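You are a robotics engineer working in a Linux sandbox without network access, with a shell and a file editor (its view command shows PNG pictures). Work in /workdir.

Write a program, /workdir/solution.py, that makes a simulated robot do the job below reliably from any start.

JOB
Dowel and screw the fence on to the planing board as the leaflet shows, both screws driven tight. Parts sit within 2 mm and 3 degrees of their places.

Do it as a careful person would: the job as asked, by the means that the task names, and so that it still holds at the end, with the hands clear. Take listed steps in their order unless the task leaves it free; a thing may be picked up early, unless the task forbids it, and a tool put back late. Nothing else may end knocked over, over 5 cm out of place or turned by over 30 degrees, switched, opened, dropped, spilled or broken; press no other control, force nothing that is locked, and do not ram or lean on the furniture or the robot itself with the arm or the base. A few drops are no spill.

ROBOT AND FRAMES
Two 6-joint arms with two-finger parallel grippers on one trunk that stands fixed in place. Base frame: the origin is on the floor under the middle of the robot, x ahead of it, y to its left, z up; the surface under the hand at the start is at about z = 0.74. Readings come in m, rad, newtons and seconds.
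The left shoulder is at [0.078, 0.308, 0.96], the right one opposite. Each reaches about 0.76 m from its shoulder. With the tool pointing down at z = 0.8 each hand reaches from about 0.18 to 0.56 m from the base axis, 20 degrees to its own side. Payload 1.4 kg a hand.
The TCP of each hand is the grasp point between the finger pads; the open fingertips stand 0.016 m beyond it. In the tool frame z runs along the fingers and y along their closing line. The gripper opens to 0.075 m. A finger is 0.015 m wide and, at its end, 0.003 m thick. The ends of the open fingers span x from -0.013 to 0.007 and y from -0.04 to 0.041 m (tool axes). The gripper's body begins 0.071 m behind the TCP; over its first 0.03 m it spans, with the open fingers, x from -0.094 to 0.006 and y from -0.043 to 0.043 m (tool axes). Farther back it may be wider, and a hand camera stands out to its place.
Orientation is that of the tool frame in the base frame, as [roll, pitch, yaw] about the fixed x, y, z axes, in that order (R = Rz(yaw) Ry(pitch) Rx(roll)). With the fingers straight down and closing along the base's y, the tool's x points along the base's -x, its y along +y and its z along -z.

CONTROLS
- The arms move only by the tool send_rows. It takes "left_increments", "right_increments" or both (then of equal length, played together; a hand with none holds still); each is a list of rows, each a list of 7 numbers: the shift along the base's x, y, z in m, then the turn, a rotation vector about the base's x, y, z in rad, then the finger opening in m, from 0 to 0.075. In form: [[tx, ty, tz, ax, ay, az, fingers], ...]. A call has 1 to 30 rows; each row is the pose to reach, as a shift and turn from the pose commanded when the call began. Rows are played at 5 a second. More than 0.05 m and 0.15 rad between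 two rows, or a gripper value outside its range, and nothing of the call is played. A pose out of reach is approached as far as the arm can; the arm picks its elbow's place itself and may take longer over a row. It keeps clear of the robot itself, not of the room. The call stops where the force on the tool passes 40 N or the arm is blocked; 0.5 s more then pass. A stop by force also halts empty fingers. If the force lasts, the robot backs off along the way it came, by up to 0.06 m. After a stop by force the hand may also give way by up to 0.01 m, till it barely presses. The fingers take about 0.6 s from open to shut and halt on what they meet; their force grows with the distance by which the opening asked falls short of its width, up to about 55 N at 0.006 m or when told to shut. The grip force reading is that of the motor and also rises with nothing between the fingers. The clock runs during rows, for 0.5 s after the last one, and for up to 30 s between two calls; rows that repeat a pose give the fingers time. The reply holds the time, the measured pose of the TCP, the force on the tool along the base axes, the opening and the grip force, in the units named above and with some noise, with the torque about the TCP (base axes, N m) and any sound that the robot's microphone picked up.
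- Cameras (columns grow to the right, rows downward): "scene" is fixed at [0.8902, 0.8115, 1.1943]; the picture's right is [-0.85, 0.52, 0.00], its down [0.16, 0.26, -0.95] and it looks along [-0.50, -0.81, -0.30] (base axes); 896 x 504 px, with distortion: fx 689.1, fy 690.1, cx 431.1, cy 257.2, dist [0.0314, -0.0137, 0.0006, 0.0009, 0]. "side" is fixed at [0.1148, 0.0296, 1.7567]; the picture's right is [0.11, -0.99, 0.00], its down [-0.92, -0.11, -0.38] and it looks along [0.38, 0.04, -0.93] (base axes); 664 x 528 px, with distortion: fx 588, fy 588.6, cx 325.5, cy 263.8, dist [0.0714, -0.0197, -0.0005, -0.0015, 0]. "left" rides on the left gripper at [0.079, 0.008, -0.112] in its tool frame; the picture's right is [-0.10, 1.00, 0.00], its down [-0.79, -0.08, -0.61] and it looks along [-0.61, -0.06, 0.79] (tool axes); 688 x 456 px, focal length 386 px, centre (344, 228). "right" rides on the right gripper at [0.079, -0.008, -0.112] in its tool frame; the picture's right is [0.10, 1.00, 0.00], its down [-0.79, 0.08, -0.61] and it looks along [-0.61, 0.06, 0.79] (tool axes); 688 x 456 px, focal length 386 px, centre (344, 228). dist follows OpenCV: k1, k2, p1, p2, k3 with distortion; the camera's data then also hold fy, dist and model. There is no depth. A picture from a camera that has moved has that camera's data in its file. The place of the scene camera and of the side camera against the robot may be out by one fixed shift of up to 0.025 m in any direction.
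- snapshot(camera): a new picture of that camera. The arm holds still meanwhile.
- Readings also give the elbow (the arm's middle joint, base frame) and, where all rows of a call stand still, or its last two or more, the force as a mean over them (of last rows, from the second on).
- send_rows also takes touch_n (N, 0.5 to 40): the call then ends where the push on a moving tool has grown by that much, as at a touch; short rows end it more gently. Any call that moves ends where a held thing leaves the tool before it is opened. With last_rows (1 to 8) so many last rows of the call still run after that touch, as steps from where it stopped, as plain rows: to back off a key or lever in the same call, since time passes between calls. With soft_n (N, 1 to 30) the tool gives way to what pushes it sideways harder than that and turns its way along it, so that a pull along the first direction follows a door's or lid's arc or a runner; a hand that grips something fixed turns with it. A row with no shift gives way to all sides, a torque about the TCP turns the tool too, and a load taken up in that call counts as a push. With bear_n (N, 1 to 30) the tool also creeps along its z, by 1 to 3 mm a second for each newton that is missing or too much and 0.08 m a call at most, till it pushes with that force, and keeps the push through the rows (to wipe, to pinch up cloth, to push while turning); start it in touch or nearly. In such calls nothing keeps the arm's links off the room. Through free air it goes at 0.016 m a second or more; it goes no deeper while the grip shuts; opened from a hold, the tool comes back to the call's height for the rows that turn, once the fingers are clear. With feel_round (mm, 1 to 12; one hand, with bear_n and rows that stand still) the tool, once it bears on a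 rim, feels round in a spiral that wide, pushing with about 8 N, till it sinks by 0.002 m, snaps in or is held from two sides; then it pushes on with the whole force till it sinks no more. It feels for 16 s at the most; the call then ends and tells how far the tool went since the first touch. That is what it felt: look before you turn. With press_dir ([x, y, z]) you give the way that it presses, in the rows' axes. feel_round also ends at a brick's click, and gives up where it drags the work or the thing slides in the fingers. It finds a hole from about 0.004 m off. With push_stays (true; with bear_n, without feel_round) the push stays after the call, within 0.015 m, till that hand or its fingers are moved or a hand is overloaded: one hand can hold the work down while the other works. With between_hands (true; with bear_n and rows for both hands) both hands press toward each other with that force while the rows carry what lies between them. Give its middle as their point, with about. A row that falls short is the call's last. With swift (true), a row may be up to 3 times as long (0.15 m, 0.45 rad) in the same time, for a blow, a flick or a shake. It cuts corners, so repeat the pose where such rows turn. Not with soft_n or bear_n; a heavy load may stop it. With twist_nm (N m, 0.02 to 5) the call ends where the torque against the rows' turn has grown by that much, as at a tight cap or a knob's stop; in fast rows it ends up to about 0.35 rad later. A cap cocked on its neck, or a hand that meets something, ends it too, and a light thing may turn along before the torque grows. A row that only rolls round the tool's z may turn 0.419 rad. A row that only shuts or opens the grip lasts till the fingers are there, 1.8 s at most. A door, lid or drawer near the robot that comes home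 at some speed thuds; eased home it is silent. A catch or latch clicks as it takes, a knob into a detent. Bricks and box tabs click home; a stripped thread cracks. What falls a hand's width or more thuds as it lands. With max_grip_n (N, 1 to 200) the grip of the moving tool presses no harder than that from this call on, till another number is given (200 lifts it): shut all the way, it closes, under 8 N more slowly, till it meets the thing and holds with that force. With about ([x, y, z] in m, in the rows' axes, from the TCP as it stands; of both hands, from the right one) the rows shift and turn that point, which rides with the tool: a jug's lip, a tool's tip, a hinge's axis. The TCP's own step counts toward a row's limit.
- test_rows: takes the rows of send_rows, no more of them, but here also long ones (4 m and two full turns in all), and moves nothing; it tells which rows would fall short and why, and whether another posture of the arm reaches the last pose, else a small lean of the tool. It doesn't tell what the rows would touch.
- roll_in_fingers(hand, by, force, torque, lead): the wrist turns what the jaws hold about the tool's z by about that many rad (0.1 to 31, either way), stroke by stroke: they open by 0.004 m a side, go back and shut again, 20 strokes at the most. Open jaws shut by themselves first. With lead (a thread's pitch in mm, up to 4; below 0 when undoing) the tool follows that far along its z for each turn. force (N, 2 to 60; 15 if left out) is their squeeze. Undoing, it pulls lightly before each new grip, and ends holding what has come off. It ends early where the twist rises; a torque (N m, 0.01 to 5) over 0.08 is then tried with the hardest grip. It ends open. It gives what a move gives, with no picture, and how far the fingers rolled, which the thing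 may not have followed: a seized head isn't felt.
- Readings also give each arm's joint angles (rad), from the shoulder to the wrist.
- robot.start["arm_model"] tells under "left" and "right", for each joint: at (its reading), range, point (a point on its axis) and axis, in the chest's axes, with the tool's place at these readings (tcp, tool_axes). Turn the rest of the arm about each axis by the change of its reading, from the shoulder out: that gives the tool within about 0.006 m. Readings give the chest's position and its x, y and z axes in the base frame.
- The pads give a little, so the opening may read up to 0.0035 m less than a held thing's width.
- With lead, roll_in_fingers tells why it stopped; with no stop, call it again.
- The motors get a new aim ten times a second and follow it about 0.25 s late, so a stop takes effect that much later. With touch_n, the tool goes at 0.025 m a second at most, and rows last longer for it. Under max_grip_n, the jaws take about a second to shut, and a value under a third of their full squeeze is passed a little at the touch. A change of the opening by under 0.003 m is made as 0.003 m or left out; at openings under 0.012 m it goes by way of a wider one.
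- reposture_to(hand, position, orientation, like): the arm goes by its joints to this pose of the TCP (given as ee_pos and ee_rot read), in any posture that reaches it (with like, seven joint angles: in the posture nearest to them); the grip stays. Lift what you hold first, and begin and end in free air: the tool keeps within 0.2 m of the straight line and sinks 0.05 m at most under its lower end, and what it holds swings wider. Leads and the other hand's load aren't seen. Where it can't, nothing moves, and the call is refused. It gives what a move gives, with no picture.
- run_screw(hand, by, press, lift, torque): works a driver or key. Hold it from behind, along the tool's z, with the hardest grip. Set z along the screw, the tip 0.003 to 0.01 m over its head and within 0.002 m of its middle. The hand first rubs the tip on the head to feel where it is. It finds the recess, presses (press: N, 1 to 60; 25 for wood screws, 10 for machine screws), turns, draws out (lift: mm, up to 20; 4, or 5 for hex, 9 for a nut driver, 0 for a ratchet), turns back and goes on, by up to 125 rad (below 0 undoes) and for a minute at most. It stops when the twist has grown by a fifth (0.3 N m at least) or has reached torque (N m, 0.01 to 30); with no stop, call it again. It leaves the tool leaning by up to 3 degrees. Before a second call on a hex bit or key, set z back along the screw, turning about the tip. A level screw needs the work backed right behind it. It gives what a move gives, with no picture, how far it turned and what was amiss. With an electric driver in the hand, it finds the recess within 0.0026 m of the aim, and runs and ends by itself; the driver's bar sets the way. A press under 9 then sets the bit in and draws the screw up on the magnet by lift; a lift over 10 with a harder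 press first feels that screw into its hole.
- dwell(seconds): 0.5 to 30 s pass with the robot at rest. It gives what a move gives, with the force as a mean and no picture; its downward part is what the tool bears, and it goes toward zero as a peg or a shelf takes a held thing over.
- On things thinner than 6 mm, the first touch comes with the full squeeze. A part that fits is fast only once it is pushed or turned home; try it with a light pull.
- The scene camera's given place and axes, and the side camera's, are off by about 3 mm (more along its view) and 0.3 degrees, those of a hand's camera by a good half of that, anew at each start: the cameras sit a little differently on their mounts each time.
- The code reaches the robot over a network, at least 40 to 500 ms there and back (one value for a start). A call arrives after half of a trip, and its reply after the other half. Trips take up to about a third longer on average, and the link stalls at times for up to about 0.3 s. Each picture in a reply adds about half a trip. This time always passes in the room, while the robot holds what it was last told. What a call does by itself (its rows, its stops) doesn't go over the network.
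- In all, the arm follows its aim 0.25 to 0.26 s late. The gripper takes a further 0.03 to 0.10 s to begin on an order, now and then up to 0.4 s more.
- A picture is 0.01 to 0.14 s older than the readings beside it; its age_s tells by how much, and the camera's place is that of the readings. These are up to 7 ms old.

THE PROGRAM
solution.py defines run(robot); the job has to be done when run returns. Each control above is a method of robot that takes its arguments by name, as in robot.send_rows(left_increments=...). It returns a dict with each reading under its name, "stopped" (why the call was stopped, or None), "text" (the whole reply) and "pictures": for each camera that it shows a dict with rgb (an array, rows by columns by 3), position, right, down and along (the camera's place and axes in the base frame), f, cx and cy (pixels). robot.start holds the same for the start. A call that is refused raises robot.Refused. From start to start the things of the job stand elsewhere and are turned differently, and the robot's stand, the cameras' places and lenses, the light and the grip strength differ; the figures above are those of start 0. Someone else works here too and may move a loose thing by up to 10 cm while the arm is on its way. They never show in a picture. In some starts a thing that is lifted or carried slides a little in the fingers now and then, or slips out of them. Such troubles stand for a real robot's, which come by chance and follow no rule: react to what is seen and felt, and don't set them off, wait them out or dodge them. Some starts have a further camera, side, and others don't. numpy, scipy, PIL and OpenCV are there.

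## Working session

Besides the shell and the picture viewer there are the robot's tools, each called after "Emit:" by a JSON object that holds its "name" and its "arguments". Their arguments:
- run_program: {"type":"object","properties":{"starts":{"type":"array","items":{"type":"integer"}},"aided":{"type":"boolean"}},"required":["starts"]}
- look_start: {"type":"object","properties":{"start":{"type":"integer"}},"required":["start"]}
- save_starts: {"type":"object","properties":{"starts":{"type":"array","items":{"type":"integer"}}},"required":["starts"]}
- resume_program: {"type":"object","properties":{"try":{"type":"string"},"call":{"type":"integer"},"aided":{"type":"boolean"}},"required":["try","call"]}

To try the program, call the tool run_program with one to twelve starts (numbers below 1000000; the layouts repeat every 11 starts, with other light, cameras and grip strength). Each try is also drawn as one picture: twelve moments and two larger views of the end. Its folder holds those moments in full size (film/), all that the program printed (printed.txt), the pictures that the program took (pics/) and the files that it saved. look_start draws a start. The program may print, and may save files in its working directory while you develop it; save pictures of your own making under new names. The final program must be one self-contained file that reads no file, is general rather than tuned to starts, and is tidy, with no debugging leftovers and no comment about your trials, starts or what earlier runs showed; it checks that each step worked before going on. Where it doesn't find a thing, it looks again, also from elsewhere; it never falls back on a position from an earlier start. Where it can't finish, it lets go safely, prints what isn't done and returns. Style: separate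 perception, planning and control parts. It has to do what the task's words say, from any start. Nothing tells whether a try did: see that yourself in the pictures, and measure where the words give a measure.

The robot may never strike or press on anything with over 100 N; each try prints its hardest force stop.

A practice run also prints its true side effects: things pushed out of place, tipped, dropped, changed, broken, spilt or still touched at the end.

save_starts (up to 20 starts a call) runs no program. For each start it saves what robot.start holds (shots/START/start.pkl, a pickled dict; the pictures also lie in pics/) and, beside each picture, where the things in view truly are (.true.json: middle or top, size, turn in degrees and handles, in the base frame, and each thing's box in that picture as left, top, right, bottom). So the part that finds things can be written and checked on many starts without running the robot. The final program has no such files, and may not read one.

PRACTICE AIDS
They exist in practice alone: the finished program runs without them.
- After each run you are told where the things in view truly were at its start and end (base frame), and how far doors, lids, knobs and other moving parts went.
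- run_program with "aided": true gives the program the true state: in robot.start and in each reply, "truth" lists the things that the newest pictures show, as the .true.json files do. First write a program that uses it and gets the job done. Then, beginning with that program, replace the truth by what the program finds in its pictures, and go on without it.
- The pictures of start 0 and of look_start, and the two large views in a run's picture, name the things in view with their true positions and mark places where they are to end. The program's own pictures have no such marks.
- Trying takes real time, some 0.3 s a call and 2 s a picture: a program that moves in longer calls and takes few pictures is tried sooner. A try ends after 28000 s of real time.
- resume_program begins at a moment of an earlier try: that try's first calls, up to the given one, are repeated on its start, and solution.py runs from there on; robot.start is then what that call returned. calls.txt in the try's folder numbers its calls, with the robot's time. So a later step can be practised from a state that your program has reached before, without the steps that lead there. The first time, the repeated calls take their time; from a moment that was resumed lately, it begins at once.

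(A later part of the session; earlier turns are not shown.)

```bash
cd /workdir && cat src/45_crew.py && sed -n 1,330p src/50_job.py
```

```text
# =============================================================================
# Control: both arms at the bench
# =============================================================================

class Crew:
    """Moves that keep clear of things; looking for things, taking them and putting them down."""

    BENCH = {"right": ((0.33, 0.62, -0.32, 0.10), (0.58, 0.80, -0.25, 0.12)),
             "left": ((0.33, 0.60, -0.05, 0.30), (0.55, 0.82, -0.10, 0.30))}

    def __init__(self, robot):
        self.link = Link(robot)
        arms = {side: Kinematics(robot.start["arm_model"][side], robot.start["chest position"]) for side in ("left", "right")}
        self.calibration = Calibration(arms)
        self.left, self.right = (Hand(self.link, side, arms[side], self.calibration) for side in arms)
        self.scene = Scene(self.calibration)
        self.eyes = {}

    def other(self, hand):
        return self.right if hand is self.left else self.left

    def space(self, hand, without=None):
        return Space(hand, self.scene.heights(without), self.other(hand))

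    def spaces(self, without=None):
        """The room that each hand has while the other is parked."""
        heights = self.scene.heights(without)
        return [Space(hand, heights) for hand in (self.right, self.left)]

    def move(self, hand, goal, opening=None, without=None):
        """Takes a hand to a pose, once the other one is out of its way."""
        self.park(self.other(hand))
        self._travel(hand, goal, opening, without)

    def _travel(self, hand, goal, opening=None, without=None):
        path = self.space(hand, without).route(goal, hand.asked if opening is None else opening)
        if path is None:
            raise Trouble(f"the {hand.side} arm has no clear way")
        hand.follow(path, opening)

    def park(self, hand):
        """Takes a hand aside. The driver, the one load with a weight, stays upright."""
        x, y, _ = hand.arm.base
        tilt, ahead, height = (62 * DEG, 0.34, 0.29) if hand.weight else (8 * DEG, 0.24, 0.25)
        goal = pose(aim(0, tilt), (x + ahead, y + 0.08 * np.sign(y), TABLE + height))
        if gap(hand.tool, goal)[0] > 0.04:
            self._travel(hand, goal)

    def look_at(self, hand, points, distance, turn=0.0, tilt=0.0):
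        """A view of the points, with about that turn from the arm's own direction; None if the arm can't get one."""
        self.park(self.other(hand))
        space = self.space(hand)
        goal = space.viewpoint(self.eyes[hand.side], points, distance, space.bearing(np.mean(points, 0)) + turn, tilt)
        path = None if goal is None else space.route(goal, 0)
        if path is None:
            return None
        hand.follow(path, 0)
        return hand.look()

    def find_parts(self):
        if not self.calibration.fingertips and self.scene[FENCE] is None:
            self._first_survey()
        self.scene.need(BLOCK)

    def _first_survey(self):
        """Finds the bed, calibrates both arms on it, and takes stock of the bench."""
        scene, views = self.scene, []

        def look(hand, points, distance, turn=0, tilt=0):
            view = self.look_at(hand, points, distance, turn * DEG, tilt * DEG)
            if view:
                scene.calibrate(view)
                views.append(view)

        for hand in (self.left, self.right):
            hand.grip(0)
            self.eyes[hand.side] = hand.look()
        near, far = (patch(*area) for area in self.BENCH["right"])
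        for hand, turn in ((self.right, 0), (self.right, 40), (self.right, -40), (self.left, 0)):
            if scene[BED] is None:
                look(hand, near, 0.4, turn, -10)
        if scene[BED] is None:
            raise Trouble("the bed is not to be seen")
        look(self.right, patch(0.48, 0.68, -0.48, -0.2, TABLE + 0.07), 0.33, 20, 10)
        scene.take_stock(views, [BLOCK])
        look(self.right, far, 0.4, 0, 15)
        for hand, distance, wanted, angles in ((self.right, 0.25, 5, ((90, -30), (0, 30), (-90, -25), (45, 0), (-45, 0), (0, -20))),
                                               (self.left, 0.32, 2, ((10, -5), (-20, 35), (-30, 10), (30, 15), (0, 20)))):
            for index, (turn, tilt) in enumerate(angles):
                if index < len(angles) - 3 or self.calibration.count(hand.side) < wanted:
                    look(hand, scene.bed_points(), distance, turn, tilt)
        near, far = (patch(*area) for area in self.BENCH["left"])
        for points, distance, turn, tilt in ((near, 0.33, -60, -20), (near, 0.33, 30, -15), (far, 0.4, 0, 15), (far, 0.4, -50, 5)):
            look(self.left, points, distance, turn, tilt)
        for side in self.eyes:
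            own = [view for view in views if view.side == side]
            pixel = find_fingertips(own) if len(own) > 2 else None
            if pixel is not None:
                self.calibration.add_fingertips(own[0], pixel)
        scene.frames[BED.name] = flat_pose(*self.calibration.marks[-1])
        scene.take_stock(views, [FENCE, STAND, BLOCK])

    def survey(self, boxes, attempt, hands=None):
        """Looks the bench over again, each time from another side, and closer at what might be a missing box."""
        hands, turn = hands or (self.left, self.right), (0, 35, -35, 65, -65)[attempt % 5] * DEG
        views = [self.look_at(hand, patch(*area), 0.36, turn, 0) for hand in hands for area in self.BENCH[hand.side][::-1]]
        views = [view for view in views if view]
        for box in self.scene.take_stock(views, [BED, *boxes]):
            likely = [frame for frame in box.guesses(views) if any(box.recognised(view, frame) for view in views)]
            for frame in [frame for frame in likely if 0.3 < frame[0, 3] < 0.82][:2]:
                hand = min(hands, key=lambda hand: norm(frame[:3, 3] - hand.arm.base))
                view = self.look_at(hand, corners(frame, box.size), 0.3, turn, -10 * DEG)
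                fit = view and box.search([view])
                if fit:
                    self.scene.place(box, fit.world)
                    break

    def sight(self, hand, box, distance=0.28, tilt=-10 * DEG):
        """Looks at a box from above, if need be from several sides; gives the view and the box's fit."""
        for turn, farther in ((0, 1), (50 * DEG, 1.3), (-50 * DEG, 1.3)):
            view = self.look_at(hand, corners(self.scene[box], box.size), distance * farther, turn, tilt)
            fit = view and (box.spot(view, self.scene[box]) or box.search([view]))
            if fit:
                self.scene.place(box, fit.world)
                return view, fit
        raise Trouble(f"the {box.name} is not to be seen")

    def measure_twice(self, points, target, measure):
        """What a measure gives in two views of the left camera, whose lines of sight to the target lie well apart."""
        space, used, results = self.space(self.left), [], []
        outlooks = space.outlooks(self.eyes["left"], points, target)
        for _ in range(7):
            if not outlooks:
                break
            outlook = best_outlook(outlooks, used or outlooks)
            outlooks = [other for other in outlooks if gap(other.tool, outlook.tool)[0] > 0.05]
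            path = space.route(outlook.tool, 0)
            if path is not None:
                self.left.follow(path, 0)
                result = measure(self.left.look())
                note("outlook", dg(outlook.way, 0), round(outlook.error, 2), result is not None)
                if result is not None:
                    used.append(outlook)
                    results.append(result)
            if len(results) == 2:
                return results
        raise Trouble("the left camera doesn't find the work")

    def hover(self, grip, without):
        """Brings the open hand over a grip and gives its view from there."""
        self.move(grip.hand, raised(grip.tool, HOVER), grip.opening, without)
        return grip.hand.look()

    def take(self, grip, thing, skin, eye=None):
        """Comes down from the hover, shuts on a thing and lifts it.

        Where the bench is felt higher than was thought, a thing that an eye saw at a slant lies nearer to that eye.
        """
        hand, corner = grip.hand, lowest_corner(grip.tool[:3, :3])
        if grip.grounded:
            force = 1.5 + 10 * abs(grip.tool[2, 1])
            height = hand.touch(grip.tool, corner, 0.006, 0.0012, force)
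            if eye is not None and 0.0028 < height < 0.0065:
                sight = eye - thing[:3, 3]
                nearer = sight * (height - 0.0012) / sight[2]
                hand.lift(0.008)
                thing = shifted(thing, nearer)
                height = hand.touch(shifted(grip.tool, nearer), corner, 0.006, 0.0012, force)
                note("nearer", mm(nearer))
        else:
            hand.settle(raised(grip.tool, 0.014), 0.003, [corner])
            hand.settle(grip.tool, 0.001, [corner])
            height = 0.0
        width = hand.grip(0, grip.squeeze) if height < 0.006 else 0
        held = centred(inverse(hand.tool) @ raised(thing, height), grip.axis)
        note("take", hand.side, "height", mm(height), "width", mm(width))
        if not grip.holding[0] < width < grip.holding[1]:
            hand.grip(grip.opening)
            hand.lift(HOVER)
            raise Trouble("the grip missed")
        hand.cargo, hand.held = apply(held, skin), held
        hand.lift(HOVER)

    def put(self, hand, place, opening):
        """Sets the held thing down at a place and lets go of it."""
        tool = place @ inverse(hand.held)
        self.move(hand, raised(tool, HOVER))
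        height = hand.touch(tool, hand.held[:3, 3], 0.006, 0.003, 1.5)
        note("put", mm(height))
        self.release(hand, opening)

    def nudge(self, nudge, without):
        hand, start = nudge.hand, nudge.path[0]
        self.move(hand, raised(start, HOVER), 0, without)
        if nudge.dragging:
            hand.feel(start, FINGER_END, 0.008, 0.002)
            height = hand.press(start, FINGER_END, [5])
            hand.line(raised(nudge.path[-1], height - 0.001), step=0.006)
        else:
            hand.settle(raised(start, 0.018), 0.002, [FINGER_END])
            hand.settle(start, 0.002, [FINGER_END], tries=3)
            for tool in nudge.path[2:]:
                hand.line(tool, step=0.008)
            hand.line(shifted(nudge.path[-1], start[:3, 3] - nudge.path[1][:3, 3]))
        hand.lift(HOVER)

    def datum(self, hand, goal):
        """How high the fingertips find the bed's top to be, felt beside a goal above it."""
        beside = fingertips_beside(Space(hand, self.scene.heights()), goal, self.scene[BED])
        self.move(hand, raised(beside, 0.025), 0)
        height = hand.feel(beside, FINGER_END, 0.003, 0.002)
        note("datum", mm(height))
        hand.lift(goal[2, 3] - beside[2, 3] + 0.02)
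        return height

    def free(self, places):
        """After a mishap: takes both hands off the work, and sets what they still hold down at one of the places."""
        for hand in (self.right, self.left):
            if hand.held is not None and hand.opening < 0.002:
                hand.unload()
            if hand.adrift or self.space(hand).clearance(hand.tool, hand.opening, hand.cargo) < 0.015:
                hand.lift(HOVER)
            if hand.held is not None:
                self.park(self.other(hand))
                space = self.space(hand)
                opening = min(0.075, hand.opening + 0.018)
                fitting = (place for place in both_ways(places) if space.allows(place @ inverse(hand.held), opening))
                self.put(hand, next(fitting, flattened(hand.tool @ hand.held, places[0][2, 3])), opening)

    def withdraw(self):
        """Sets down what is still held, and takes both hands clear of the work."""
        if self.scene[BED] is not None and not self.right.weight:
            self.free(fence_places(self.scene[BED]) if self.scene[FENCE] is None else dowel_places(self.scene[BED]))
        for hand in (self.left, self.right):
            self.park(hand)

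    @staticmethod
    def release(hand, opening):
        hand.unload()
        hand.play([hand.command] * 2, min(opening, hand.opening + 0.006))
        hand.grip(opening)
        hand.lift(HOVER)


# =============================================================================
# The job
# =============================================================================

def pecks(pitch):
    """Offsets at which to try a hole: the middle twice, then two rings."""
    rings = [(radius * pitch, angle) for radius, count in ((1, 6), (2, 10)) for angle in np.arange(count) * 2 * np.pi / count]
    return [np.zeros(3)] * 2 + [radius * np.array([np.cos(angle), np.sin(angle), 0]) for radius, angle in rings]


class Pressing:
    """Keeps track of a part that is shoved home: how high it stood when last felt, and how hard to shove next."""

    HARDEST = 54

    def __init__(self, height, force=38):
        self.height, self.force, self.shoves = height, force, 0

    def home(self, height):
        """Takes in a newly felt height. The part is home when it is down, or nearly so and the hardest shove didn't move it."""
        stalled = self.shoves > 0 and height > self.height - 0.001
        done = self.shoves > 0 and height < (0.002 if stalled and self.force == self.HARDEST else 0.0008)
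        self.height, self.shoves = height, self.shoves + 1
        self.force = min(self.HARDEST, self.force + 8 * stalled)
        return done


class Dowelling:
    """Leaflet step 2. A dowel is laid on the bed, where the right hand has room to take it by one end."""

    def __init__(self, crew):
        self.crew, self.scene, self.hand = crew, crew.scene, crew.right

    def fit(self, hole):
        if hole not in self.scene.filled:
            self._take_upright(self._staged())
            self._insert(hole)
        self._press_home(hole)

    def recover(self, attempt):
        self.crew.free(dowel_places(self.scene[BED]))
        self.crew.survey([FENCE, STAND], attempt)

    def _staged(self):
        """A dowel that lies on the bed. The bed is searched first if the bench has too few."""
        scene = self.scene
        loose = [dowel for dowel in scene.dowels if not scene.over_bed(dowel[:3, 3])]
        dowel = self._see_on_bed() if len(loose) + len(scene.filled) < len(DOWEL_HOLES) else None
        if dowel is None or not any(upright_grips(self.crew.spaces(dowel)[0], dowel)):
            self._fetch()
            dowel = self._see_on_bed()
        if dowel is None:
            raise Trouble("the dowel is not on the bed")
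        return dowel

    def _see_on_bed(self):
        for tilt in (-20, 0):
            view, bed = self.crew.sight(self.hand, BED, 0.22, tilt * DEG)
            dowel = self.scene.sight_dowel_on_bed(view, bed)
            if dowel is not None:
                return dowel
        return None

    def _fetch(self):
        crew, scene = self.crew, self.scene
        for dowel in sorted(scene.dowels, key=lambda dowel: dowel[0, 3]):
            spaces = crew.spaces(dowel)
            grip, place = staging(dowel_grips(spaces, dowel), dowel, dowel_places(scene[BED]),
                                  lambda place: any(upright_grips(spaces[0], place)))
            if grip:
                break
        else:
            raise Trouble("no dowel is to be had")
        note("dowel", mm(dowel[:3, 3]), grip.hand.side, "cost", round(grip.cost, 2))
        view = crew.hover(grip, dowel)
        seen = scene.sight_dowel(view, dowel)
        note("seen", mm(seen[:3, 3] - dowel[:3, 3]), dg(wrap(yaw_of(seen) - yaw_of(dowel))))
        grip.follow(dowel, seen)
        crew.take(grip, seen, DOWEL_SKIN, view.camera[:3, 3])
        scene.forget_dowel(seen)
        crew.put(grip.hand, place, grip.opening)
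        scene.dowels.append(place)

    def _take_upright(self, dowel):
        grip = next(upright_grips(self.crew.spaces(dowel)[0], dowel), None)
        if grip is None:
            raise Trouble("the dowel lies badly")
        self.crew.move(self.hand, raised(grip.tool, HOVER), grip.opening, dowel)
        forward = dowel[:3, 0] @ grip.tool[:3, 2] > 0
        self.crew.take(grip, dowel if forward else dowel @ pose(rot_z(np.pi)), DOWEL_SKIN)
        self.scene.forget_dowel(dowel)

    def _measure(self, goal):
        """The held dowel's pose in the tool frame, seen against the bench."""
        crew, hand = self.crew, self.hand
        space, tip = crew.spaces()[0], apply(goal @ hand.held, (DOWEL_LENGTH / 2, 0, 0))
        tools = (shifted(goal, spot + UP * 0.045 - tip) for spot in self.scene.bare_spots(tip))
        for tool in itertools.islice((tool for tool in tools if space.room(tool) > 0.005 and space.clearance(tool, 0.01) > 0.01), 0, 9, 8):
            crew.move(hand, tool)
            held = held_dowel(hand.look(), hand.held)
            if held is not None:
                return held
        raise Trouble("the dowel sits askew in the fingers")

    def _insert(self, hole):
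        crew, scene, hand = self.crew, self.scene, self.hand
        goal = upright_over(crew.spaces()[0], hand.held, apply(scene[BED], DOWEL_HOLES[hole]))
        held = self._measure(goal)
        tip = apply(held, (DOWEL_LENGTH / 2, 0, 0))
        crew.move(hand, raised(goal, 0.025))
        goal = self._aim(goal, held, hole)
        beside = shifted(goal, scene[BED][:3, 1] * 0.011)
        hand.touch(beside, tip, 0.008, 0.003, 3)
        surface = hand.press(beside, tip, [7])
        note("surface", mm(surface))
        hand.lift(0.01)
        for attempt, offset in enumerate(pecks(0.002)):
            if attempt == 1:
                goal = self._aim(goal, held, hole)
            target = shifted(goal, offset + UP * surface)
            hand.settle(raised(target, 0.003), 0.0008, [tip])
            hand.settle(raised(target, -0.003), 0.001, [tip], tries=2)
            note("off", mm(apply(hand.tool, tip) - apply(target, tip)))
            depth = 0.0
            for force, least in ((3, -np.inf), (7, -np.inf), (11, 0.0012)):
                if least < depth < 0.0055:
                    depth = -hand.press(target, tip, [force])
                    note("peck", attempt, force, mm(depth))
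                    if depth > 0.0022:
                        scene.filled.add(hole)
            if hole in scene.filled:
                hand.ease()
                crew.release(hand, 0.026)
                return
            hand.lift(0.01)
        raise Trouble("the dowel doesn't go into its hole")

    def _aim(self, goal, held, hole):
        """The tool's pose with the dowel's end on the hole, from a view close above it."""
        self.hand.settle(raised(goal, 0.014), 0.002)
        bed = self.scene.sight_bed(self.hand.look())
        rotation = turn_between(goal[:3, :3] @ held[:3, 0], -bed[:3, 2]) @ goal[:3, :3]
        return pose(rotation, apply(bed, DOWEL_HOLES[hole]) - rotation @ apply(held, (DOWEL_LENGTH / 2, 0, 0)))

    def _press_home(self, hole):
        """Shoves the dowel down with the fingertips, harder if need be, until it stands no higher than it should."""
        crew, scene, hand = self.crew, self.scene, self.hand
        top = DOWEL_HOLES[hole] + UP * DOWEL_PROUD
        goal = fingertips_on(crew.spaces()[0], apply(scene[BED], top), 0.006)
        datum = crew.datum(hand, goal)
        pressing, misses = Pressing(0.012), 0
        for _ in range(20):
            hand.settle(raised(goal, 0.024), 0.003)
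            goal = shifted(goal, (apply(scene.sight_bed(hand.look()), top) - apply(goal, FINGER_END)) * (1, 1, 0))
            target = raised(goal, datum)
            height = hand.feel(target, FINGER_END, pressing.height, 0.0007)
            off = hand.miss(raised(target, height), [FINGER_END])
            note("home", mm(height), "off", mm(apply(hand.tool, FINGER_END) - apply(target, FINGER_END))[:2], pressing.force)
            misses = misses + 1 if height < -0.005 else 0
            if not misses and off < (0.0014 if pressing.height > 0.009 else 0.002):
                if pressing.home(height):
                    hand.lift(HOVER)
                    return
                hand.shove(raised(target, max(0, height - 0.004)), FINGER_END, 26 if height > 0.009 else pressing.force)
            hand.lift(max(0.012, 0.016 - height))
            if misses == 3:
                scene.filled.remove(hole)
                raise Trouble("the dowel is not in its hole")
        raise Trouble("the dowel doesn't go home")


class Fencing:
    """Leaflet step 3. If the right hand can't take the fence by its middle where it lies, it is laid on the bed first."""

    def __init__(self, crew):
        self.crew, self.scene, self.hand = crew, crew.scene, crew.right
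        self.seated = False

    def fit(self):
        if not self.seated:
            if self._seating_grip(self.scene.need(FENCE)) is None:
                self._fetch()
            self._take(self._seating_grip(self.scene[FENCE]))
            self._seat()
        self._press_home()
        self.scene.place(FENCE, self.scene[BED] @ FENCE_SEAT)

    def recover(self, attempt):
        scene = self.scene
        self.crew.free(fence_places(scene[BED]))
        self.crew.survey([FENCE, STAND], attempt)
        self.seated = self.seated and norm((scene[FENCE] - scene[BED] @ FENCE_SEAT)[:2, 3]) < 0.008

    def _seating_grip(self, fence):
        return next(seating_grips(self.crew.spaces(FENCE)[0], fence, self.scene[BED] @ FENCE_SEAT), None)

    def _take(self, grip):
        crew, scene = self.crew, self.scene
        if grip is None:
            raise Trouble("the fence can't be taken")
        before = scene[FENCE]
        fit = FENCE.spot(crew.hover(grip, FENCE), before)
        if fit is None:
            raise Trouble("the fence is no longer where it was")
        scene.place(FENCE, fit.world)
        note("fence", grip.hand.side, round(grip.cost, 2), fit.matched, fit.expected, mm(scene[FENCE][:3, 3] - before[:3, 3]))
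        grip.follow(before, scene[FENCE])
        crew.take(grip, scene[FENCE], box_skin(FENCE_SIZE))
        scene.frames[FENCE.name] = None

    def _staging(self, fence):
        """The best grip to carry the fence from there to the bed, the place for it, and the cost of that."""
        spaces = self.crew.spaces(FENCE)
        grip, place = staging(fence_grips(spaces, fence), fence, fence_places(self.scene[BED]), self._seating_grip)
        return grip, place, grip.rated() if grip else 20 + awkwardness(spaces, fence)

    def _fetch(self):
        """Lays the fence on the bed. If it lies awkwardly, it is first nudged round or dragged nearer."""
        crew, scene = self.crew, self.scene
        for nudges_left in range(6, -1, -1):
            grip, place, cost = self._staging(scene[FENCE])
            spaces = crew.spaces(FENCE)
            nudges = [*fence_nudges(spaces, scene[FENCE]), *fence_drags(spaces, scene[FENCE])] if nudges_left and cost > 4.5 else []
            costs = [self._staging(nudge.outcome)[2] + 1.2 for nudge in nudges]
            note("fence cost", round(cost, 2), np.round(costs, 1))
            if min(costs, default=cost) >= cost:
                break
            nudge = nudges[np.argmin(costs)]
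            before = scene[FENCE]
            crew.sight(nudge.hand, FENCE)
            if gap(before, scene[FENCE])[0] < 0.015:
                correction = scene[FENCE] @ inverse(before)
                crew.nudge(nudge._replace(path=[correction @ tool for tool in nudge.path]), FENCE)
                scene.place(FENCE, correction @ nudge.outcome)
                crew.sight(nudge.hand, FENCE)
                note("nudged", mm(scene[FENCE][:2, 3] - (correction @ nudge.outcome)[:2, 3]), dg(yaw_of(before)), dg(yaw_of(nudge.outcome)), dg(yaw_of(scene[FENCE])))
        self._take(grip)
        crew.put(grip.hand, place, grip.opening)
        scene.place(FENCE, place)
        crew.sight(self.hand, FENCE)

    def _seat(self):
        crew, scene, hand = self.crew, self.scene, self.hand
        space = crew.spaces()[0]
        seat = max((FENCE_SEAT @ pose(rot_z(turn)) for turn in (0, np.pi)), key=lambda seat: space.room(scene[BED] @ seat @ inverse(hand.held)))
        goal = raised(scene[BED] @ seat, DOWEL_PROUD) @ inverse(hand.held)
        crew.move(hand, raised(goal, 0.025))
        goal = self._aim(goal, seat)
        middle, holes = hand.held[:3, 3], apply(hand.held, apply(inverse(FENCE_SEAT), DOWEL_HOLES))
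        beside = shifted(goal, scene[BED][:3, 1] * 0.009)
        hand.touch(beside, middle, 0.008, 0.003, 3)
        surface = hand.press(beside, middle, [7])
        note("surface", mm(surface), mm((apply(hand.tool, holes) - apply(beside, holes))))
        hand.lift(0.01)
        for attempt, offset in enumerate(pecks(0.002)):
            if attempt == 1:
                goal = self._aim(goal, seat)
            target = shifted(goal, offset + UP * surface)
            hand.settle(raised(target, 0.004), 0.0008, holes)
            hand.settle(raised(target, -0.003), 0.001, holes, tries=2)
            note("off", *mm(apply(hand.tool, holes) - apply(target, holes)))
            heights = []
            for force in (3, 7, 13, 20):
                hand.press(target, middle, [force])
                heights.append((apply(hand.tool, holes) - apply(target, holes))[:, 2])
            note("peck", attempt, *mm(np.transpose(heights)))
            if np.max(heights, 1).min() < -0.002:
                hand.ease()
                place = hand.tool @ hand.held
                crew.release(hand, 0.058)
                scene.place(FENCE, place)
                self.seated = True
                return
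            hand.lift(0.01)
        raise Trouble("the fence doesn't go on to the dowels")

    def _aim(self, goal, seat):
        """The tool's pose with the fence's holes on the dowels, from one view of both the fence and the bed."""
        hand = self.hand
        hand.settle(raised(goal, 0.014), 0.002)
        view = hand.look()
        fit = FENCE.held(view, hand.held)
        if fit is None:
            raise Trouble("the fence sits askew in the fingers")
        note("held fence", fit.matched, fit.expected, mm(fit.in_tool[:3, 3] - hand.held[:3, 3]), dg(difference(fit.in_tool, hand.held)[3:]))
        hand.held = fit.in_tool
        covered = grow(view.outline(view.project(corners(fit.world, FENCE_SIZE))), 5)
        return raised(self.scene.sight_bed(view, covered) @ seat, DOWEL_PROUD) @ inverse(hand.held)

    def _press_home(self):
        """Shoves on the fence over each dowel in turn, until both ends are down."""
        crew, scene, hand = self.crew, self.scene, self.hand
        tops = apply(scene[BED], DOWEL_HOLES + UP * FENCE_SIZE[2])
        goals = [fingertips_on(crew.spaces()[0], top, 0.016) for top in tops]
        goals = [raised(goal, crew.datum(hand, goal)) for goal in goals]
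        ends, home = [Pressing(0.012, 46), Pressing(0.012, 46)], [False, False]
        for end in (1, 0) * 9:
            crew.move(hand, raised(goals[end], ends[end].height + 0.012), 0)
            height = hand.feel(goals[end], FINGER_END, ends[end].height, 0.002)
            note("home", end, mm(height), mm(hand.miss(raised(goals[end], height), [FINGER_END])), ends[end].force)
            if height < -0.0035:
                raise Trouble("the fingertips don't find the fence on its seat")
            home[end] = ends[end].home(height)
            if not home[end]:
                hand.shove(raised(goals[end], max(0, height - 0.003)), FINGER_END, ends[end].force)
            hand.lift(HOVER if all(home) else 0.012)
            if all(home):
                return
        raise Trouble("the fence doesn't go home")


class Screwing:
    """Leaflet step 4. The right hand holds the electric driver, whose magnet carries the screws; the left camera guides it."""

    PUSHING_TURN = 70 * DEG

    def __init__(self, crew):
        self.crew, self.scene, self.hand = crew, crew.scene, crew.right
        self.holster = None
        self.slots = list(range(len(STAND_HEADS)))
        self.loaded = False
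        self.entered = set()

    def fit(self, hole):
        if not self.scene.driver_home and not self.loaded and norm(self.bit) > DRIVER_GRIP + 0.022:
            self.put_away()
        if self.scene.driver_home:
            self._take_driver()
```

```bash
cd /workdir && cat src/30_plan.py
```

```text
# =============================================================================
# Planning: room for the hands, routes, viewpoints and grips
# =============================================================================

@functools.lru_cache(maxsize=None)
def hand_points(opening):
    """Points on the hand's skin in the tool frame; all but the fingers' carry a margin."""
    points = []
    for z in (0.016, 0.012, 0.007, 0.0, -0.008, -0.016, -0.025, -0.034, -0.043, -0.052):
        thick, far = (np.interp(-z, -FINGER[:, 0], FINGER[:, k]) for k in (1, 2))
        points += [(x, sign * (opening / 2 + y), z)
                   for x in (FINGER_NEAR, (FINGER_NEAR + far) / 2, far) for y in (0, thick) for sign in (-1, 1)]
    wide = max(0.052, opening / 2 + 0.03)
    points += itertools.product(np.linspace(-0.096, 0.01, 5), np.linspace(-wide, wide, 7), (PALM, -0.104))
    ball = unit([way for way in itertools.product((-1, 0, 1), repeat=3) if any(way)])
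    points += list(CAMERA + 0.019 * ball) + [(x, 0, -0.1) for x in (0.03, 0.05)]
    return np.array(points)


class Space:
    """Tells how clear a hand and what it holds would be of the things on the bench, and of the other arm at its work."""

    ARMS_APART, ROBOT_FRONT, LIMB = 0.025, 0.135, 9

    def __init__(self, hand, heights, other=None):
        self.hand, self.calibration = hand, hand.calibration
        self.heights = heights
        self.wide = cv2.dilate(heights, cv2.getStructuringElement(cv2.MORPH_ELLIPSE, (37, 37)))
        self.others = np.zeros((1, 3)), np.zeros(1)
        if other:
            balls = [self._balls(other, raised(other.tool, height), other.asked, other.cargo) for height in (-0.04, 0, 0.03)]
            self.others = [np.concatenate(part) for part in zip(*balls)]

    @staticmethod
    def _above(heights, points):
        cells = np.clip(np.round(Plan.cells(points)).astype(int), 0, np.array(Plan.SHAPE) - 1)
        return float(np.min(points[:, 2] - TABLE - heights[cells[:, 0], cells[:, 1]]))

    def _balls(self, hand, tool, opening, cargo):
        """Centres and radii that cover an arm. The first few cover it from the elbow to the palm, with the wrist's motor."""
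        _, joints, axes = hand.arm.chain(hand.arm.joints(self.calibration.nominal(hand.side, tool)))
        limb = np.r_[np.linspace(joints[2], joints[3], 5), joints[4] + np.outer((0, 0.035, 0.068), axes[4]), apply(tool, [(-0.044, 0, -0.125)])]
        parts = np.r_[[(-0.044, 0, -0.075), (-0.012, 0, -0.03), (0, 0, 0.005), CAMERA], cargo[::4]]
        radii = np.r_[[0.05] * self.LIMB, 0.07, 0.03 + opening / 2, 0.015 + opening / 2, 0.025, np.full(len(cargo[::4]), 0.02)]
        return np.r_[limb, apply(tool, parts)], radii

    def clearance(self, tool, opening, cargo=np.zeros((0, 3))):
        centres, radii = self._balls(self.hand, tool, opening, cargo)
        apart = np.linalg.norm(centres[:, None] - self.others[0], axis=-1) - radii[:, None] - self.others[1]
        skin = apply(tool, np.r_[hand_points(round(opening, 3)), cargo])
        return min(self._above(self.heights, skin), self._above(self.wide, centres[:self.LIMB]) - 0.05,
                   apart.min() - self.ARMS_APART, skin[:, 0].min() - self.ROBOT_FRONT)

    def room(self, tool):
        return self.calibration.room(self.hand.side, tool)

    def allows(self, tool, opening, room=0.004, hover=HOVER):
        """Whether the hand can come straight down to a pose at which it touches something."""
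        return (min(self.room(tool), self.room(raised(tool, hover))) > room
                and min(self.clearance(raised(tool, height), opening) for height in (0, hover)) > -0.0015)

    def route(self, goal, opening):
        """A dense path to the goal, straight in the joints where that is clear and by detours where not; or None."""
        hand, arm = self.hand, self.hand.arm
        base = self.calibration.base(hand.side)
        opening = max(opening, hand.opening)

        def joints(tool):
            return np.clip(arm.joints(inverse(base) @ tool), arm.low + 0.04, arm.high - 0.04)

        ends = (hand.tool, goal)
        first, last = (arm.joints(inverse(base) @ tool) for tool in ends)
        spare = [self.clearance(tool, opening, hand.cargo) for tool in ends]
        random = np.random.default_rng(0)
        ways = [[first, last]]
        for lifts in itertools.product((0, 0.03, 0.07), repeat=2):
            inner = [joints(raised(tool, lift)) for tool, lift in zip(ends, lifts)]
            ways.append([first, *inner, last])
            for _ in range(25):
                via = np.clip((inner[0] + inner[1]) / 2 + random.normal(0, 0.35, 6), arm.low + 0.1, arm.high - 0.1)
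                via[2] = max(via[2], 0.5)
                ways.append([first, inner[0], via, inner[1], last])
        weights = np.array([3, 3, 2, 1, 1, 0.5])
        ways.sort(key=lambda way: np.linalg.norm(np.diff(way, axis=0) * weights, axis=1).sum())
        for way in ways:
            path = [base @ arm.forward(q) for a, b in zip(way, way[1:])
                    for q in np.linspace(a, b, 2 + int(norm((b - a) * weights) / 0.1))[1:]]
            if all(self.clearance(tool, opening, hand.cargo) > self._needed(tool, ends, spare) for tool in path):
                return path[:-1] + [goal]
        return None

    @staticmethod
    def _needed(tool, ends, spare):
        """The clearance wanted on the way; near its ends, no more than they have."""
        return min(0.022, *(own - 0.002 + 0.25 * max(0, gap(tool, end)[0] - 0.01) for end, own in zip(ends, spare)))

    def bearing(self, point):
        """The direction from the arm's base to a point."""
        way = point - self.hand.arm.base
        return np.arctan2(way[1], way[0])

    def turn(self, tool):
        """How far to the left of the arm's own direction the fingers point."""
        return wrap(np.arctan2(tool[1, 2], tool[0, 2]) - self.bearing(tool[:3, 3]))

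    def viewpoint(self, eye, points, distance, yaw, tilt, spots=((0, -0.33), (-0.5, -0.1), (0.5, -0.1), (-0.55, 0.2), (0.55, 0.2))):
        """A pose from which the camera sees the points, with about that yaw and tilt; or None. Eye is a view of its own."""
        middle, options = np.mean(points, 0), []
        for turn, lean, spot, farther in itertools.product(np.arange(-120, 121, 15) * DEG, np.arange(-35, 56, 10) * DEG,
                                                           spots, (1, 1.2, 1.5, 0.85)):
            rotation = aim(self.bearing(middle) + turn, lean)
            sight = eye.mount[:3, 3] + distance * farther * eye.mount[:3, :3] @ unit((*spot, 1))
            cost = abs(wrap(self.bearing(middle) + turn - yaw)) + 2 * abs(lean - tilt) + 1.5 * abs(farther - 1)
            options.append((cost, pose(rotation, middle - rotation @ sight)))
        best = (np.inf, None)
        for cost, tool in sorted(options, key=lambda option: option[0]):
            if cost >= best[0]:
                break
            if self.room(tool) > 0.008 and self.clearance(tool, 0) > 0.02:
                hidden = 1 - eye.shows(eye.project_held(apply(inverse(tool), points)), border=15).mean()
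                best = min(best, (cost + 4 * hidden, tool), key=lambda option: option[0])
        return best[1]

    def outlooks(self, eye, points, target):
        """Poses from which the camera sees the points from the side."""
        found = []
        for turn, lean, spot, distance in itertools.product(np.arange(-90, 91, 15) * DEG, np.arange(15, 56, 10) * DEG,
                                                            ((-0.45, -0.25), (0.45, -0.25)), (0.17, 0.2, 0.24, 0.28, 0.33, 0.39, 0.46)):
            rotation = aim(self.bearing(target) + turn, lean)
            ray = eye.mount[:3, :3] @ unit((*spot, 1))
            tool = pose(rotation, target - rotation @ (eye.mount[:3, 3] + distance * ray))
            if self.room(tool) > 0.008 and self.clearance(tool, 0) > 0.025:
                ray = rotation @ ray
                hidden = 1 - eye.shows(eye.project_held(apply(inverse(tool), points)), border=10).mean()
                found.append(Outlook(tool, np.arctan2(ray[1], ray[0]), distance * (1 + 3 * hidden + 2 * abs(ray[2] + 0.6))))
        return found


Outlook = collections.namedtuple("Outlook", "tool way error")


def best_outlook(outlooks, partners):
    """The outlook that fixes a point best together with one of the partners."""
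    (_, ways, errors), (_, other_ways, other_errors) = zip(*outlooks), zip(*partners)
    doubt = np.hypot.outer(errors, other_errors) / (np.abs(np.sin(np.subtract.outer(ways, other_ways))) + 1e-6)
    return outlooks[np.argmin(doubt.min(1) - 0.01 * np.array(errors))]


def pinch(rotation, point):
    """The tool's pose with its lowest fingertip corner at a point."""
    return pose(rotation, point - rotation @ lowest_corner(rotation))


def lowest_corner(rotation):
    return min((np.array([x, 0, 0.0168]) for x in (FINGER_NEAR, -0.002)), key=lambda corner: (rotation @ corner)[2])


class Grip:
    """A way to take a thing: the hand, the tool's pose, how wide it opens, and the opening's range when it holds."""

    def __init__(self, space, tool, opening, holding, cost=0.0, grounded=True, squeeze=HARDEST_GRIP, axis=1):
        self.space, self.hand, self.tool, self.squeeze, self.axis = space, space.hand, tool, squeeze, axis
        self.opening, self.holding, self.cost, self.grounded = opening, holding, cost, grounded

    def follow(self, before, after):
        """Moves the grip along with its thing."""
        self.tool = after @ inverse(before) @ self.tool
        if gap(before, after)[0] > 0.015 or self.space.room(self.tool) < -0.004:
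            raise Trouble("a thing is no longer where it was")

    def feasible(self):
        return self.space.allows(self.tool, self.opening, 0.002)

    def rated(self):
        """Its cost, which rises toward the edge of the workspace."""
        return self.cost + 0.03 / (0.004 + max(0.0, self.space.room(self.tool)))


def ranked(grips):
    return (grip for grip in sorted(grips, key=Grip.rated) if grip.feasible())


def dowel_grips(spaces, dowel):
    """Grips that carry a dowel as it lies: by its ends, or across it. A skewed grip swings it round as the fingers shut.

    They squeeze gently, so that a dowel that is badly caught doesn't shoot away.
    """
    ways = [(turn, 0, 0, 0, 0.046, (0.026, 0.033), 1.5) for turn in (90, -90)]
    for turn, skew, side, offset in itertools.product((0, 180), range(-50, 51, 10), (0, -12, 12, -20, 20, -27, 27), (0, 0.007)):
        if abs(skew) <= (30 if side or offset else 50):
            cost = abs(skew) / 12 + (side / 10) ** 2 + 100 * offset
            ways.append((turn, skew, side, offset, 0.024 + 0.024 * abs(np.sin(skew * DEG)), (0.004, 0.016), cost))
    grips = []
    for space, tilt, (turn, skew, side, offset, opening, holding, cost) in itertools.product(spaces, (-25, 0, 15, 30, 40, 45, 48, 51, 53), ways):
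        rotation = aim(yaw_of(dowel) + (turn + skew) * DEG, tilt * DEG, side * DEG)
        ground = apply(dowel @ pose(rot_z(turn * DEG)), (-offset, 0, abs(rotation[2, 1]) * opening / 2 - DOWEL_RADIUS))
        grips.append(Grip(space, pinch(rotation, ground), opening, holding, cost + abs(tilt - 25) / 25,
                          squeeze=14, axis=int(abs(turn) != 90)))
    return ranked(grips)


def upright_grips(space, dowel):
    """Grips that hold a dowel by its rear half, so that the camera sees it end on and the wrist can set it upright."""
    ground = dowel[:3, 3] - UP * DOWEL_RADIUS
    return ranked(Grip(space, pinch(aim(yaw_of(dowel) + half, tilt * DEG), ground), 0.024, (0.004, 0.0095), abs(tilt - 58))
                  for half in (0, np.pi) for tilt in (58, 56))


def centred(held, axis=1):
    """A thing's pose in the tool frame once the fingers have squared it up, squeezing it along one of its axes."""
    squeezed = held[:3, axis]
    return pose(turn_between(squeezed, np.array([0, np.sign(squeezed[1]), 0])) @ held[:3, :3], held[:3, 3] * (1, 0, 1))


def dowel_places(bed):
    """Places on the bed from which a dowel can be taken with the camera hanging over the bed's near edge."""
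    return [bed @ flat_pose(-0.005, y, turn * DEG, BED_SIZE[2] + DOWEL_RADIUS)
            for turn in (0, 15, -15, 30, -30) for y in (0.03, 0.06, 0.0, 0.09)]


def roomiest(space, tools, opening, hover):
    """Of the poses that are allowed, the one farthest inside the workspace."""
    rooms = [min(space.room(tool), space.room(raised(tool, hover))) for tool in tools]
    for index in np.argsort(rooms)[::-1]:
        if space.allows(raised(tools[index], 0.003), opening, 0.004, hover):
            return tools[index]
    raise Trouble(f"the {space.hand.side} hand can't get there")


def upright_over(space, held, mouth):
    """The tool's pose with the held dowel upright and its end on a point."""
    standing = [pose(rot_z(yaw) @ rot_y(np.pi / 2), mouth + UP * DOWEL_LENGTH / 2) for yaw in np.arange(0, 360, 5) * DEG]
    return roomiest(space, [frame @ inverse(held) for frame in standing], 0.026, 0.025)


def fingertips_on(space, point, proud):
    """The tool's pose with the shut fingers' end on a point. They lean a little, so that the push goes through the wrist."""
    leans = itertools.product((0, 20, -20, 45, -45, 65, -65, 90), range(0, 45, 5))
    for turn, tilt in sorted(leans, key=lambda lean: abs(lean[0]) / 45 + abs(lean[1] - 16) / 5):
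        rotation = aim(space.bearing(point) + turn * DEG, tilt * DEG)
        tool = pose(rotation, point - rotation @ FINGER_END)
        if space.allows(raised(tool, proud), 0, 0.015, 0.02):
            return tool
    raise Trouble(f"the {space.hand.side} hand can't get there")


def fingertips_beside(space, goal, bed):
    """The tool's pose, turned as at the goal, with the shut fingers' end on the nearest free spot of the bed's top."""
    spots = apply(bed, patch(BED_STEP + 0.017, 0.08, -0.065, 0.0, BED_SIZE[2], 14))
    for shift in sorted(spots - apply(goal, FINGER_END), key=norm):
        if space.allows(shifted(goal, shift + UP * 0.003), 0.012, 0.01, 0.025):
            return shifted(goal, shift)
    raise Trouble(f"the {space.hand.side} hand can't get there")


def stays_clear(space, fence, places):
    """Whether the fence has room to slide to these places."""
    taken = (space.heights > fence[2, 3] - TABLE + 0.013) & ~Plan.footprint(fence, FENCE_SIZE + 0.01)
    return not any(taken[Plan.footprint(place, FENCE_SIZE)].any() for place in places)


def swings_clear(space, fence, pivot, angle):
    return stays_clear(space, fence, [turn_about(pivot, rot_z(turn)) @ fence for turn in np.linspace(0, angle, 4)[1:]])


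def fence_grips(spaces, fence):
    """Grips across the fence that will do to carry it. A skewed one swings it round as the fingers shut, so it needs room."""
    level, grips = fence[2, 2] > 0.999, []
    for half, offset, skew in itertools.product((0, np.pi), (0, 0.02, 0.035, 0.05, -0.02, -0.035), (0, -12, 12, -22, 22, -30, 30)):
        frame = fence @ pose(rot_z(half)) @ pose(place=(-offset, 0, 0))
        if skew and not (level and swings_clear(spaces[0], fence, frame[:3, 3], skew * DEG)):
            continue
        for space, tilt, height, opening in itertools.product(spaces, (-20, 0, 10, 20, 30, 38, 44, 48, 52, 56), (0, 0.007),
                                                              (0.075,) if skew else (0.058, 0.05)):
            tool = frame @ pinch(aim(skew * DEG, tilt * DEG), np.array([0.008 * bool(skew), 0, height]))
            cost = 40 * abs(offset) + abs(tilt - 20) / 20 + abs(skew) / 10 + 100 * height + 0.6 * (opening < 0.055)
            if space.room(tool) > 0:
                grips.append(Grip(space, tool, opening, (0.035, 0.046), cost, grounded=level and not height))
    return ranked(grips)


def seating_grips(space, fence, seat):
    """Grips across the fence's middle, clear of its foot, with which the hand can also set it on its seat."""
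    grips = []
    for half, tilt in itertools.product((0, np.pi), (0, 10, 20, 30)):
        tool = fence @ pinch(aim(half, tilt * DEG), UP * 0.005)
        if any(space.room(seat @ pose(rot_z(turn)) @ inverse(fence) @ raised(tool, 0.02)) > 0.012 for turn in (0, np.pi)):
            grips.append(Grip(space, tool, 0.058, (0.035, 0.043), abs(tilt - 10) / 20, grounded=False))
    return ranked(grips)


def awkwardness(spaces, fence):
    """A cost for how far off the fence lies from an arm, and how far from pointing at it."""
    return min(7 * abs(wrap(yaw_of(fence) - space.bearing(fence[:3, 3]), np.pi))
               + 150 * max(0.0, norm((fence[:3, 3] - space.hand.arm.base)[:2]) - 0.64) for space in spaces)


Nudge = collections.namedtuple("Nudge", "hand path outcome dragging")


def fence_drags(spaces, fence, stroke=0.035):
    """Strokes that drag the fence toward an arm. The shut fingers hook over its far edge, or else bear on its top, where
    they slip a good deal. The hand is rolled, which lets it lie flatter and reach farther."""
    for space, along in itertools.product(spaces, (0, 0.045, -0.045)):
        middle = apply(fence, (along, 0, FENCE_SIZE[2]))
        inward = unit((space.hand.arm.base - middle) * (1, 1, 0))
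        if fence[2, 2] < 0.999 or not stays_clear(space, fence, [shifted(fence, inward * stroke * share) for share in (0.5, 1)]):
            continue
        edge = FENCE_SIZE[1] / 2 / max(0.5, abs(inward @ fence[:3, 1]))
        for (beyond, gain), tilt, roll in itertools.product(((edge + 0.008, 0.8), (edge - 0.008, 0.35), (0, 0.3)),
                                                            (45, 52, 58, 63), (-70, 70, -90, 90)):
            start = pinch(aim(space.bearing(middle), tilt * DEG) @ rot_z(roll * DEG), middle - inward * beyond)
            path = [start, shifted(start, inward * stroke)]
            if all(space.allows(raised(tool, -0.004), 0) for tool in path):
                yield Nudge(space.hand, path, shifted(fence, inward * stroke * gain), True)
                break


def fence_nudges(spaces, fence):
    """Pushes with the shut fingers against one end of the fence. It swings about a point beyond its middle, or about
    its other end where something is in the way there."""
    for end, side, swing in itertools.product((1, -1), (1, -1), (14, 26, 38)):
        angle = -end * side * swing * DEG
        pivots = apply(fence, np.outer((0.026, 0.05, 0.07), (-end, 0, 0)))
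        pivot = next((pivot for pivot in pivots if swings_clear(spaces[0], fence, pivot, angle)), None)
        if pivot is not None and fence[2, 2] > 0.999:
            turns = [turn_about(pivot, rot_z(turn)) for turn in np.linspace(0, angle, 6)]
            yield from itertools.islice(pushes(spaces, fence, np.array([end * 0.06, side * FENCE_SIZE[1] / 2, 0.01]), turns), 1)


def pushes(spaces, fence, spot, motions, margin=0.005):
    """The ways to push a spot on the fence's side along with these motions, the plainest first."""
    point, outward = apply(fence, spot), np.sign(spot[1]) * fence[:3, 1]
    leans = itertools.product((0, -15, 15, -30, 30), (25, 35, 42, 48, 52, 55), (0, -15, 15, -28, 28))
    for (turn, tilt, side), space in itertools.product(sorted(leans, key=lambda lean: np.abs(lean).sum()), spaces):
        rotation = aim(space.bearing(point) + turn * DEG, tilt * DEG, side * DEG)
        starts = (pinch(rotation, point + back * outward) for back in np.arange(margin, 0.035, 0.002))
        start = next((tool for tool in starts if space.room(tool) < 0
                      or outside_box(fence, FENCE_SIZE, apply(tool, hand_points(0))) > margin), None)
        if start is not None:
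            contact = apply(start, lowest_corner(rotation)) - margin * outward
            path = [start] + [pinch(rotation, apply(motion, contact)) for motion in motions]
            if all(space.allows(tool, 0, 0.006) for tool in path):
                yield Nudge(space.hand, path, motions[-1] @ fence, False)


def fence_places(bed):
    return [bed @ flat_pose(0.025, y, turn * DEG, BED_SIZE[2])
            for turn in (0, 15, -15, 30, -30, 45, -45, 60, -60) for y in (0.04, 0.07)]


def both_ways(places):
    return [place @ pose(rot_z(turn)) for place in places for turn in (0, np.pi)]


def staging(grips, thing, places, onward):
    """The first grip that can put a thing at one of the places, from which there is a way onward; and that place."""
    places = both_ways([place for place in places if onward(place)])
    for grip in grips:
        for place in places:
            if grip.space.allows(place @ inverse(centred(inverse(grip.tool) @ thing, grip.axis)), grip.opening, 0.012):
                return grip, place
    return None, None


def driver_grip(space, driver):
    """A grip on the driver's body from the side, since the wrist can't reach over it."""
    tool = pose(aim(yaw_of(driver), 62 * DEG), apply(driver, UP * DRIVER_GRIP))
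    return Grip(space, tool, 0.075, (0.034, 0.047), grounded=False)


def bit_over(space, held, point, turn):
    """The tool's pose with the held driver upright and its bit on a point, the fingers turned from the arm by about that much."""
    tools = [pose(rot_z(yaw), point) @ inverse(held) for yaw in np.arange(0, 360, 5) * DEG]
    for tool in sorted(tools, key=lambda tool: abs(space.turn(tool) - turn)):
        if space.allows(tool, 0.042, 0.01, 0.05):
            return tool
    raise Trouble("the driver can't be brought there")


def upright(tool, held, point):
    """The pose nearest to the tool's that has the held driver upright and its bit on a point."""
    rotation = turn_between(tool[:3, :3] @ held[:3, 2], UP) @ tool[:3, :3]
    return pose(rotation, point - rotation @ held[:3, 3])
```

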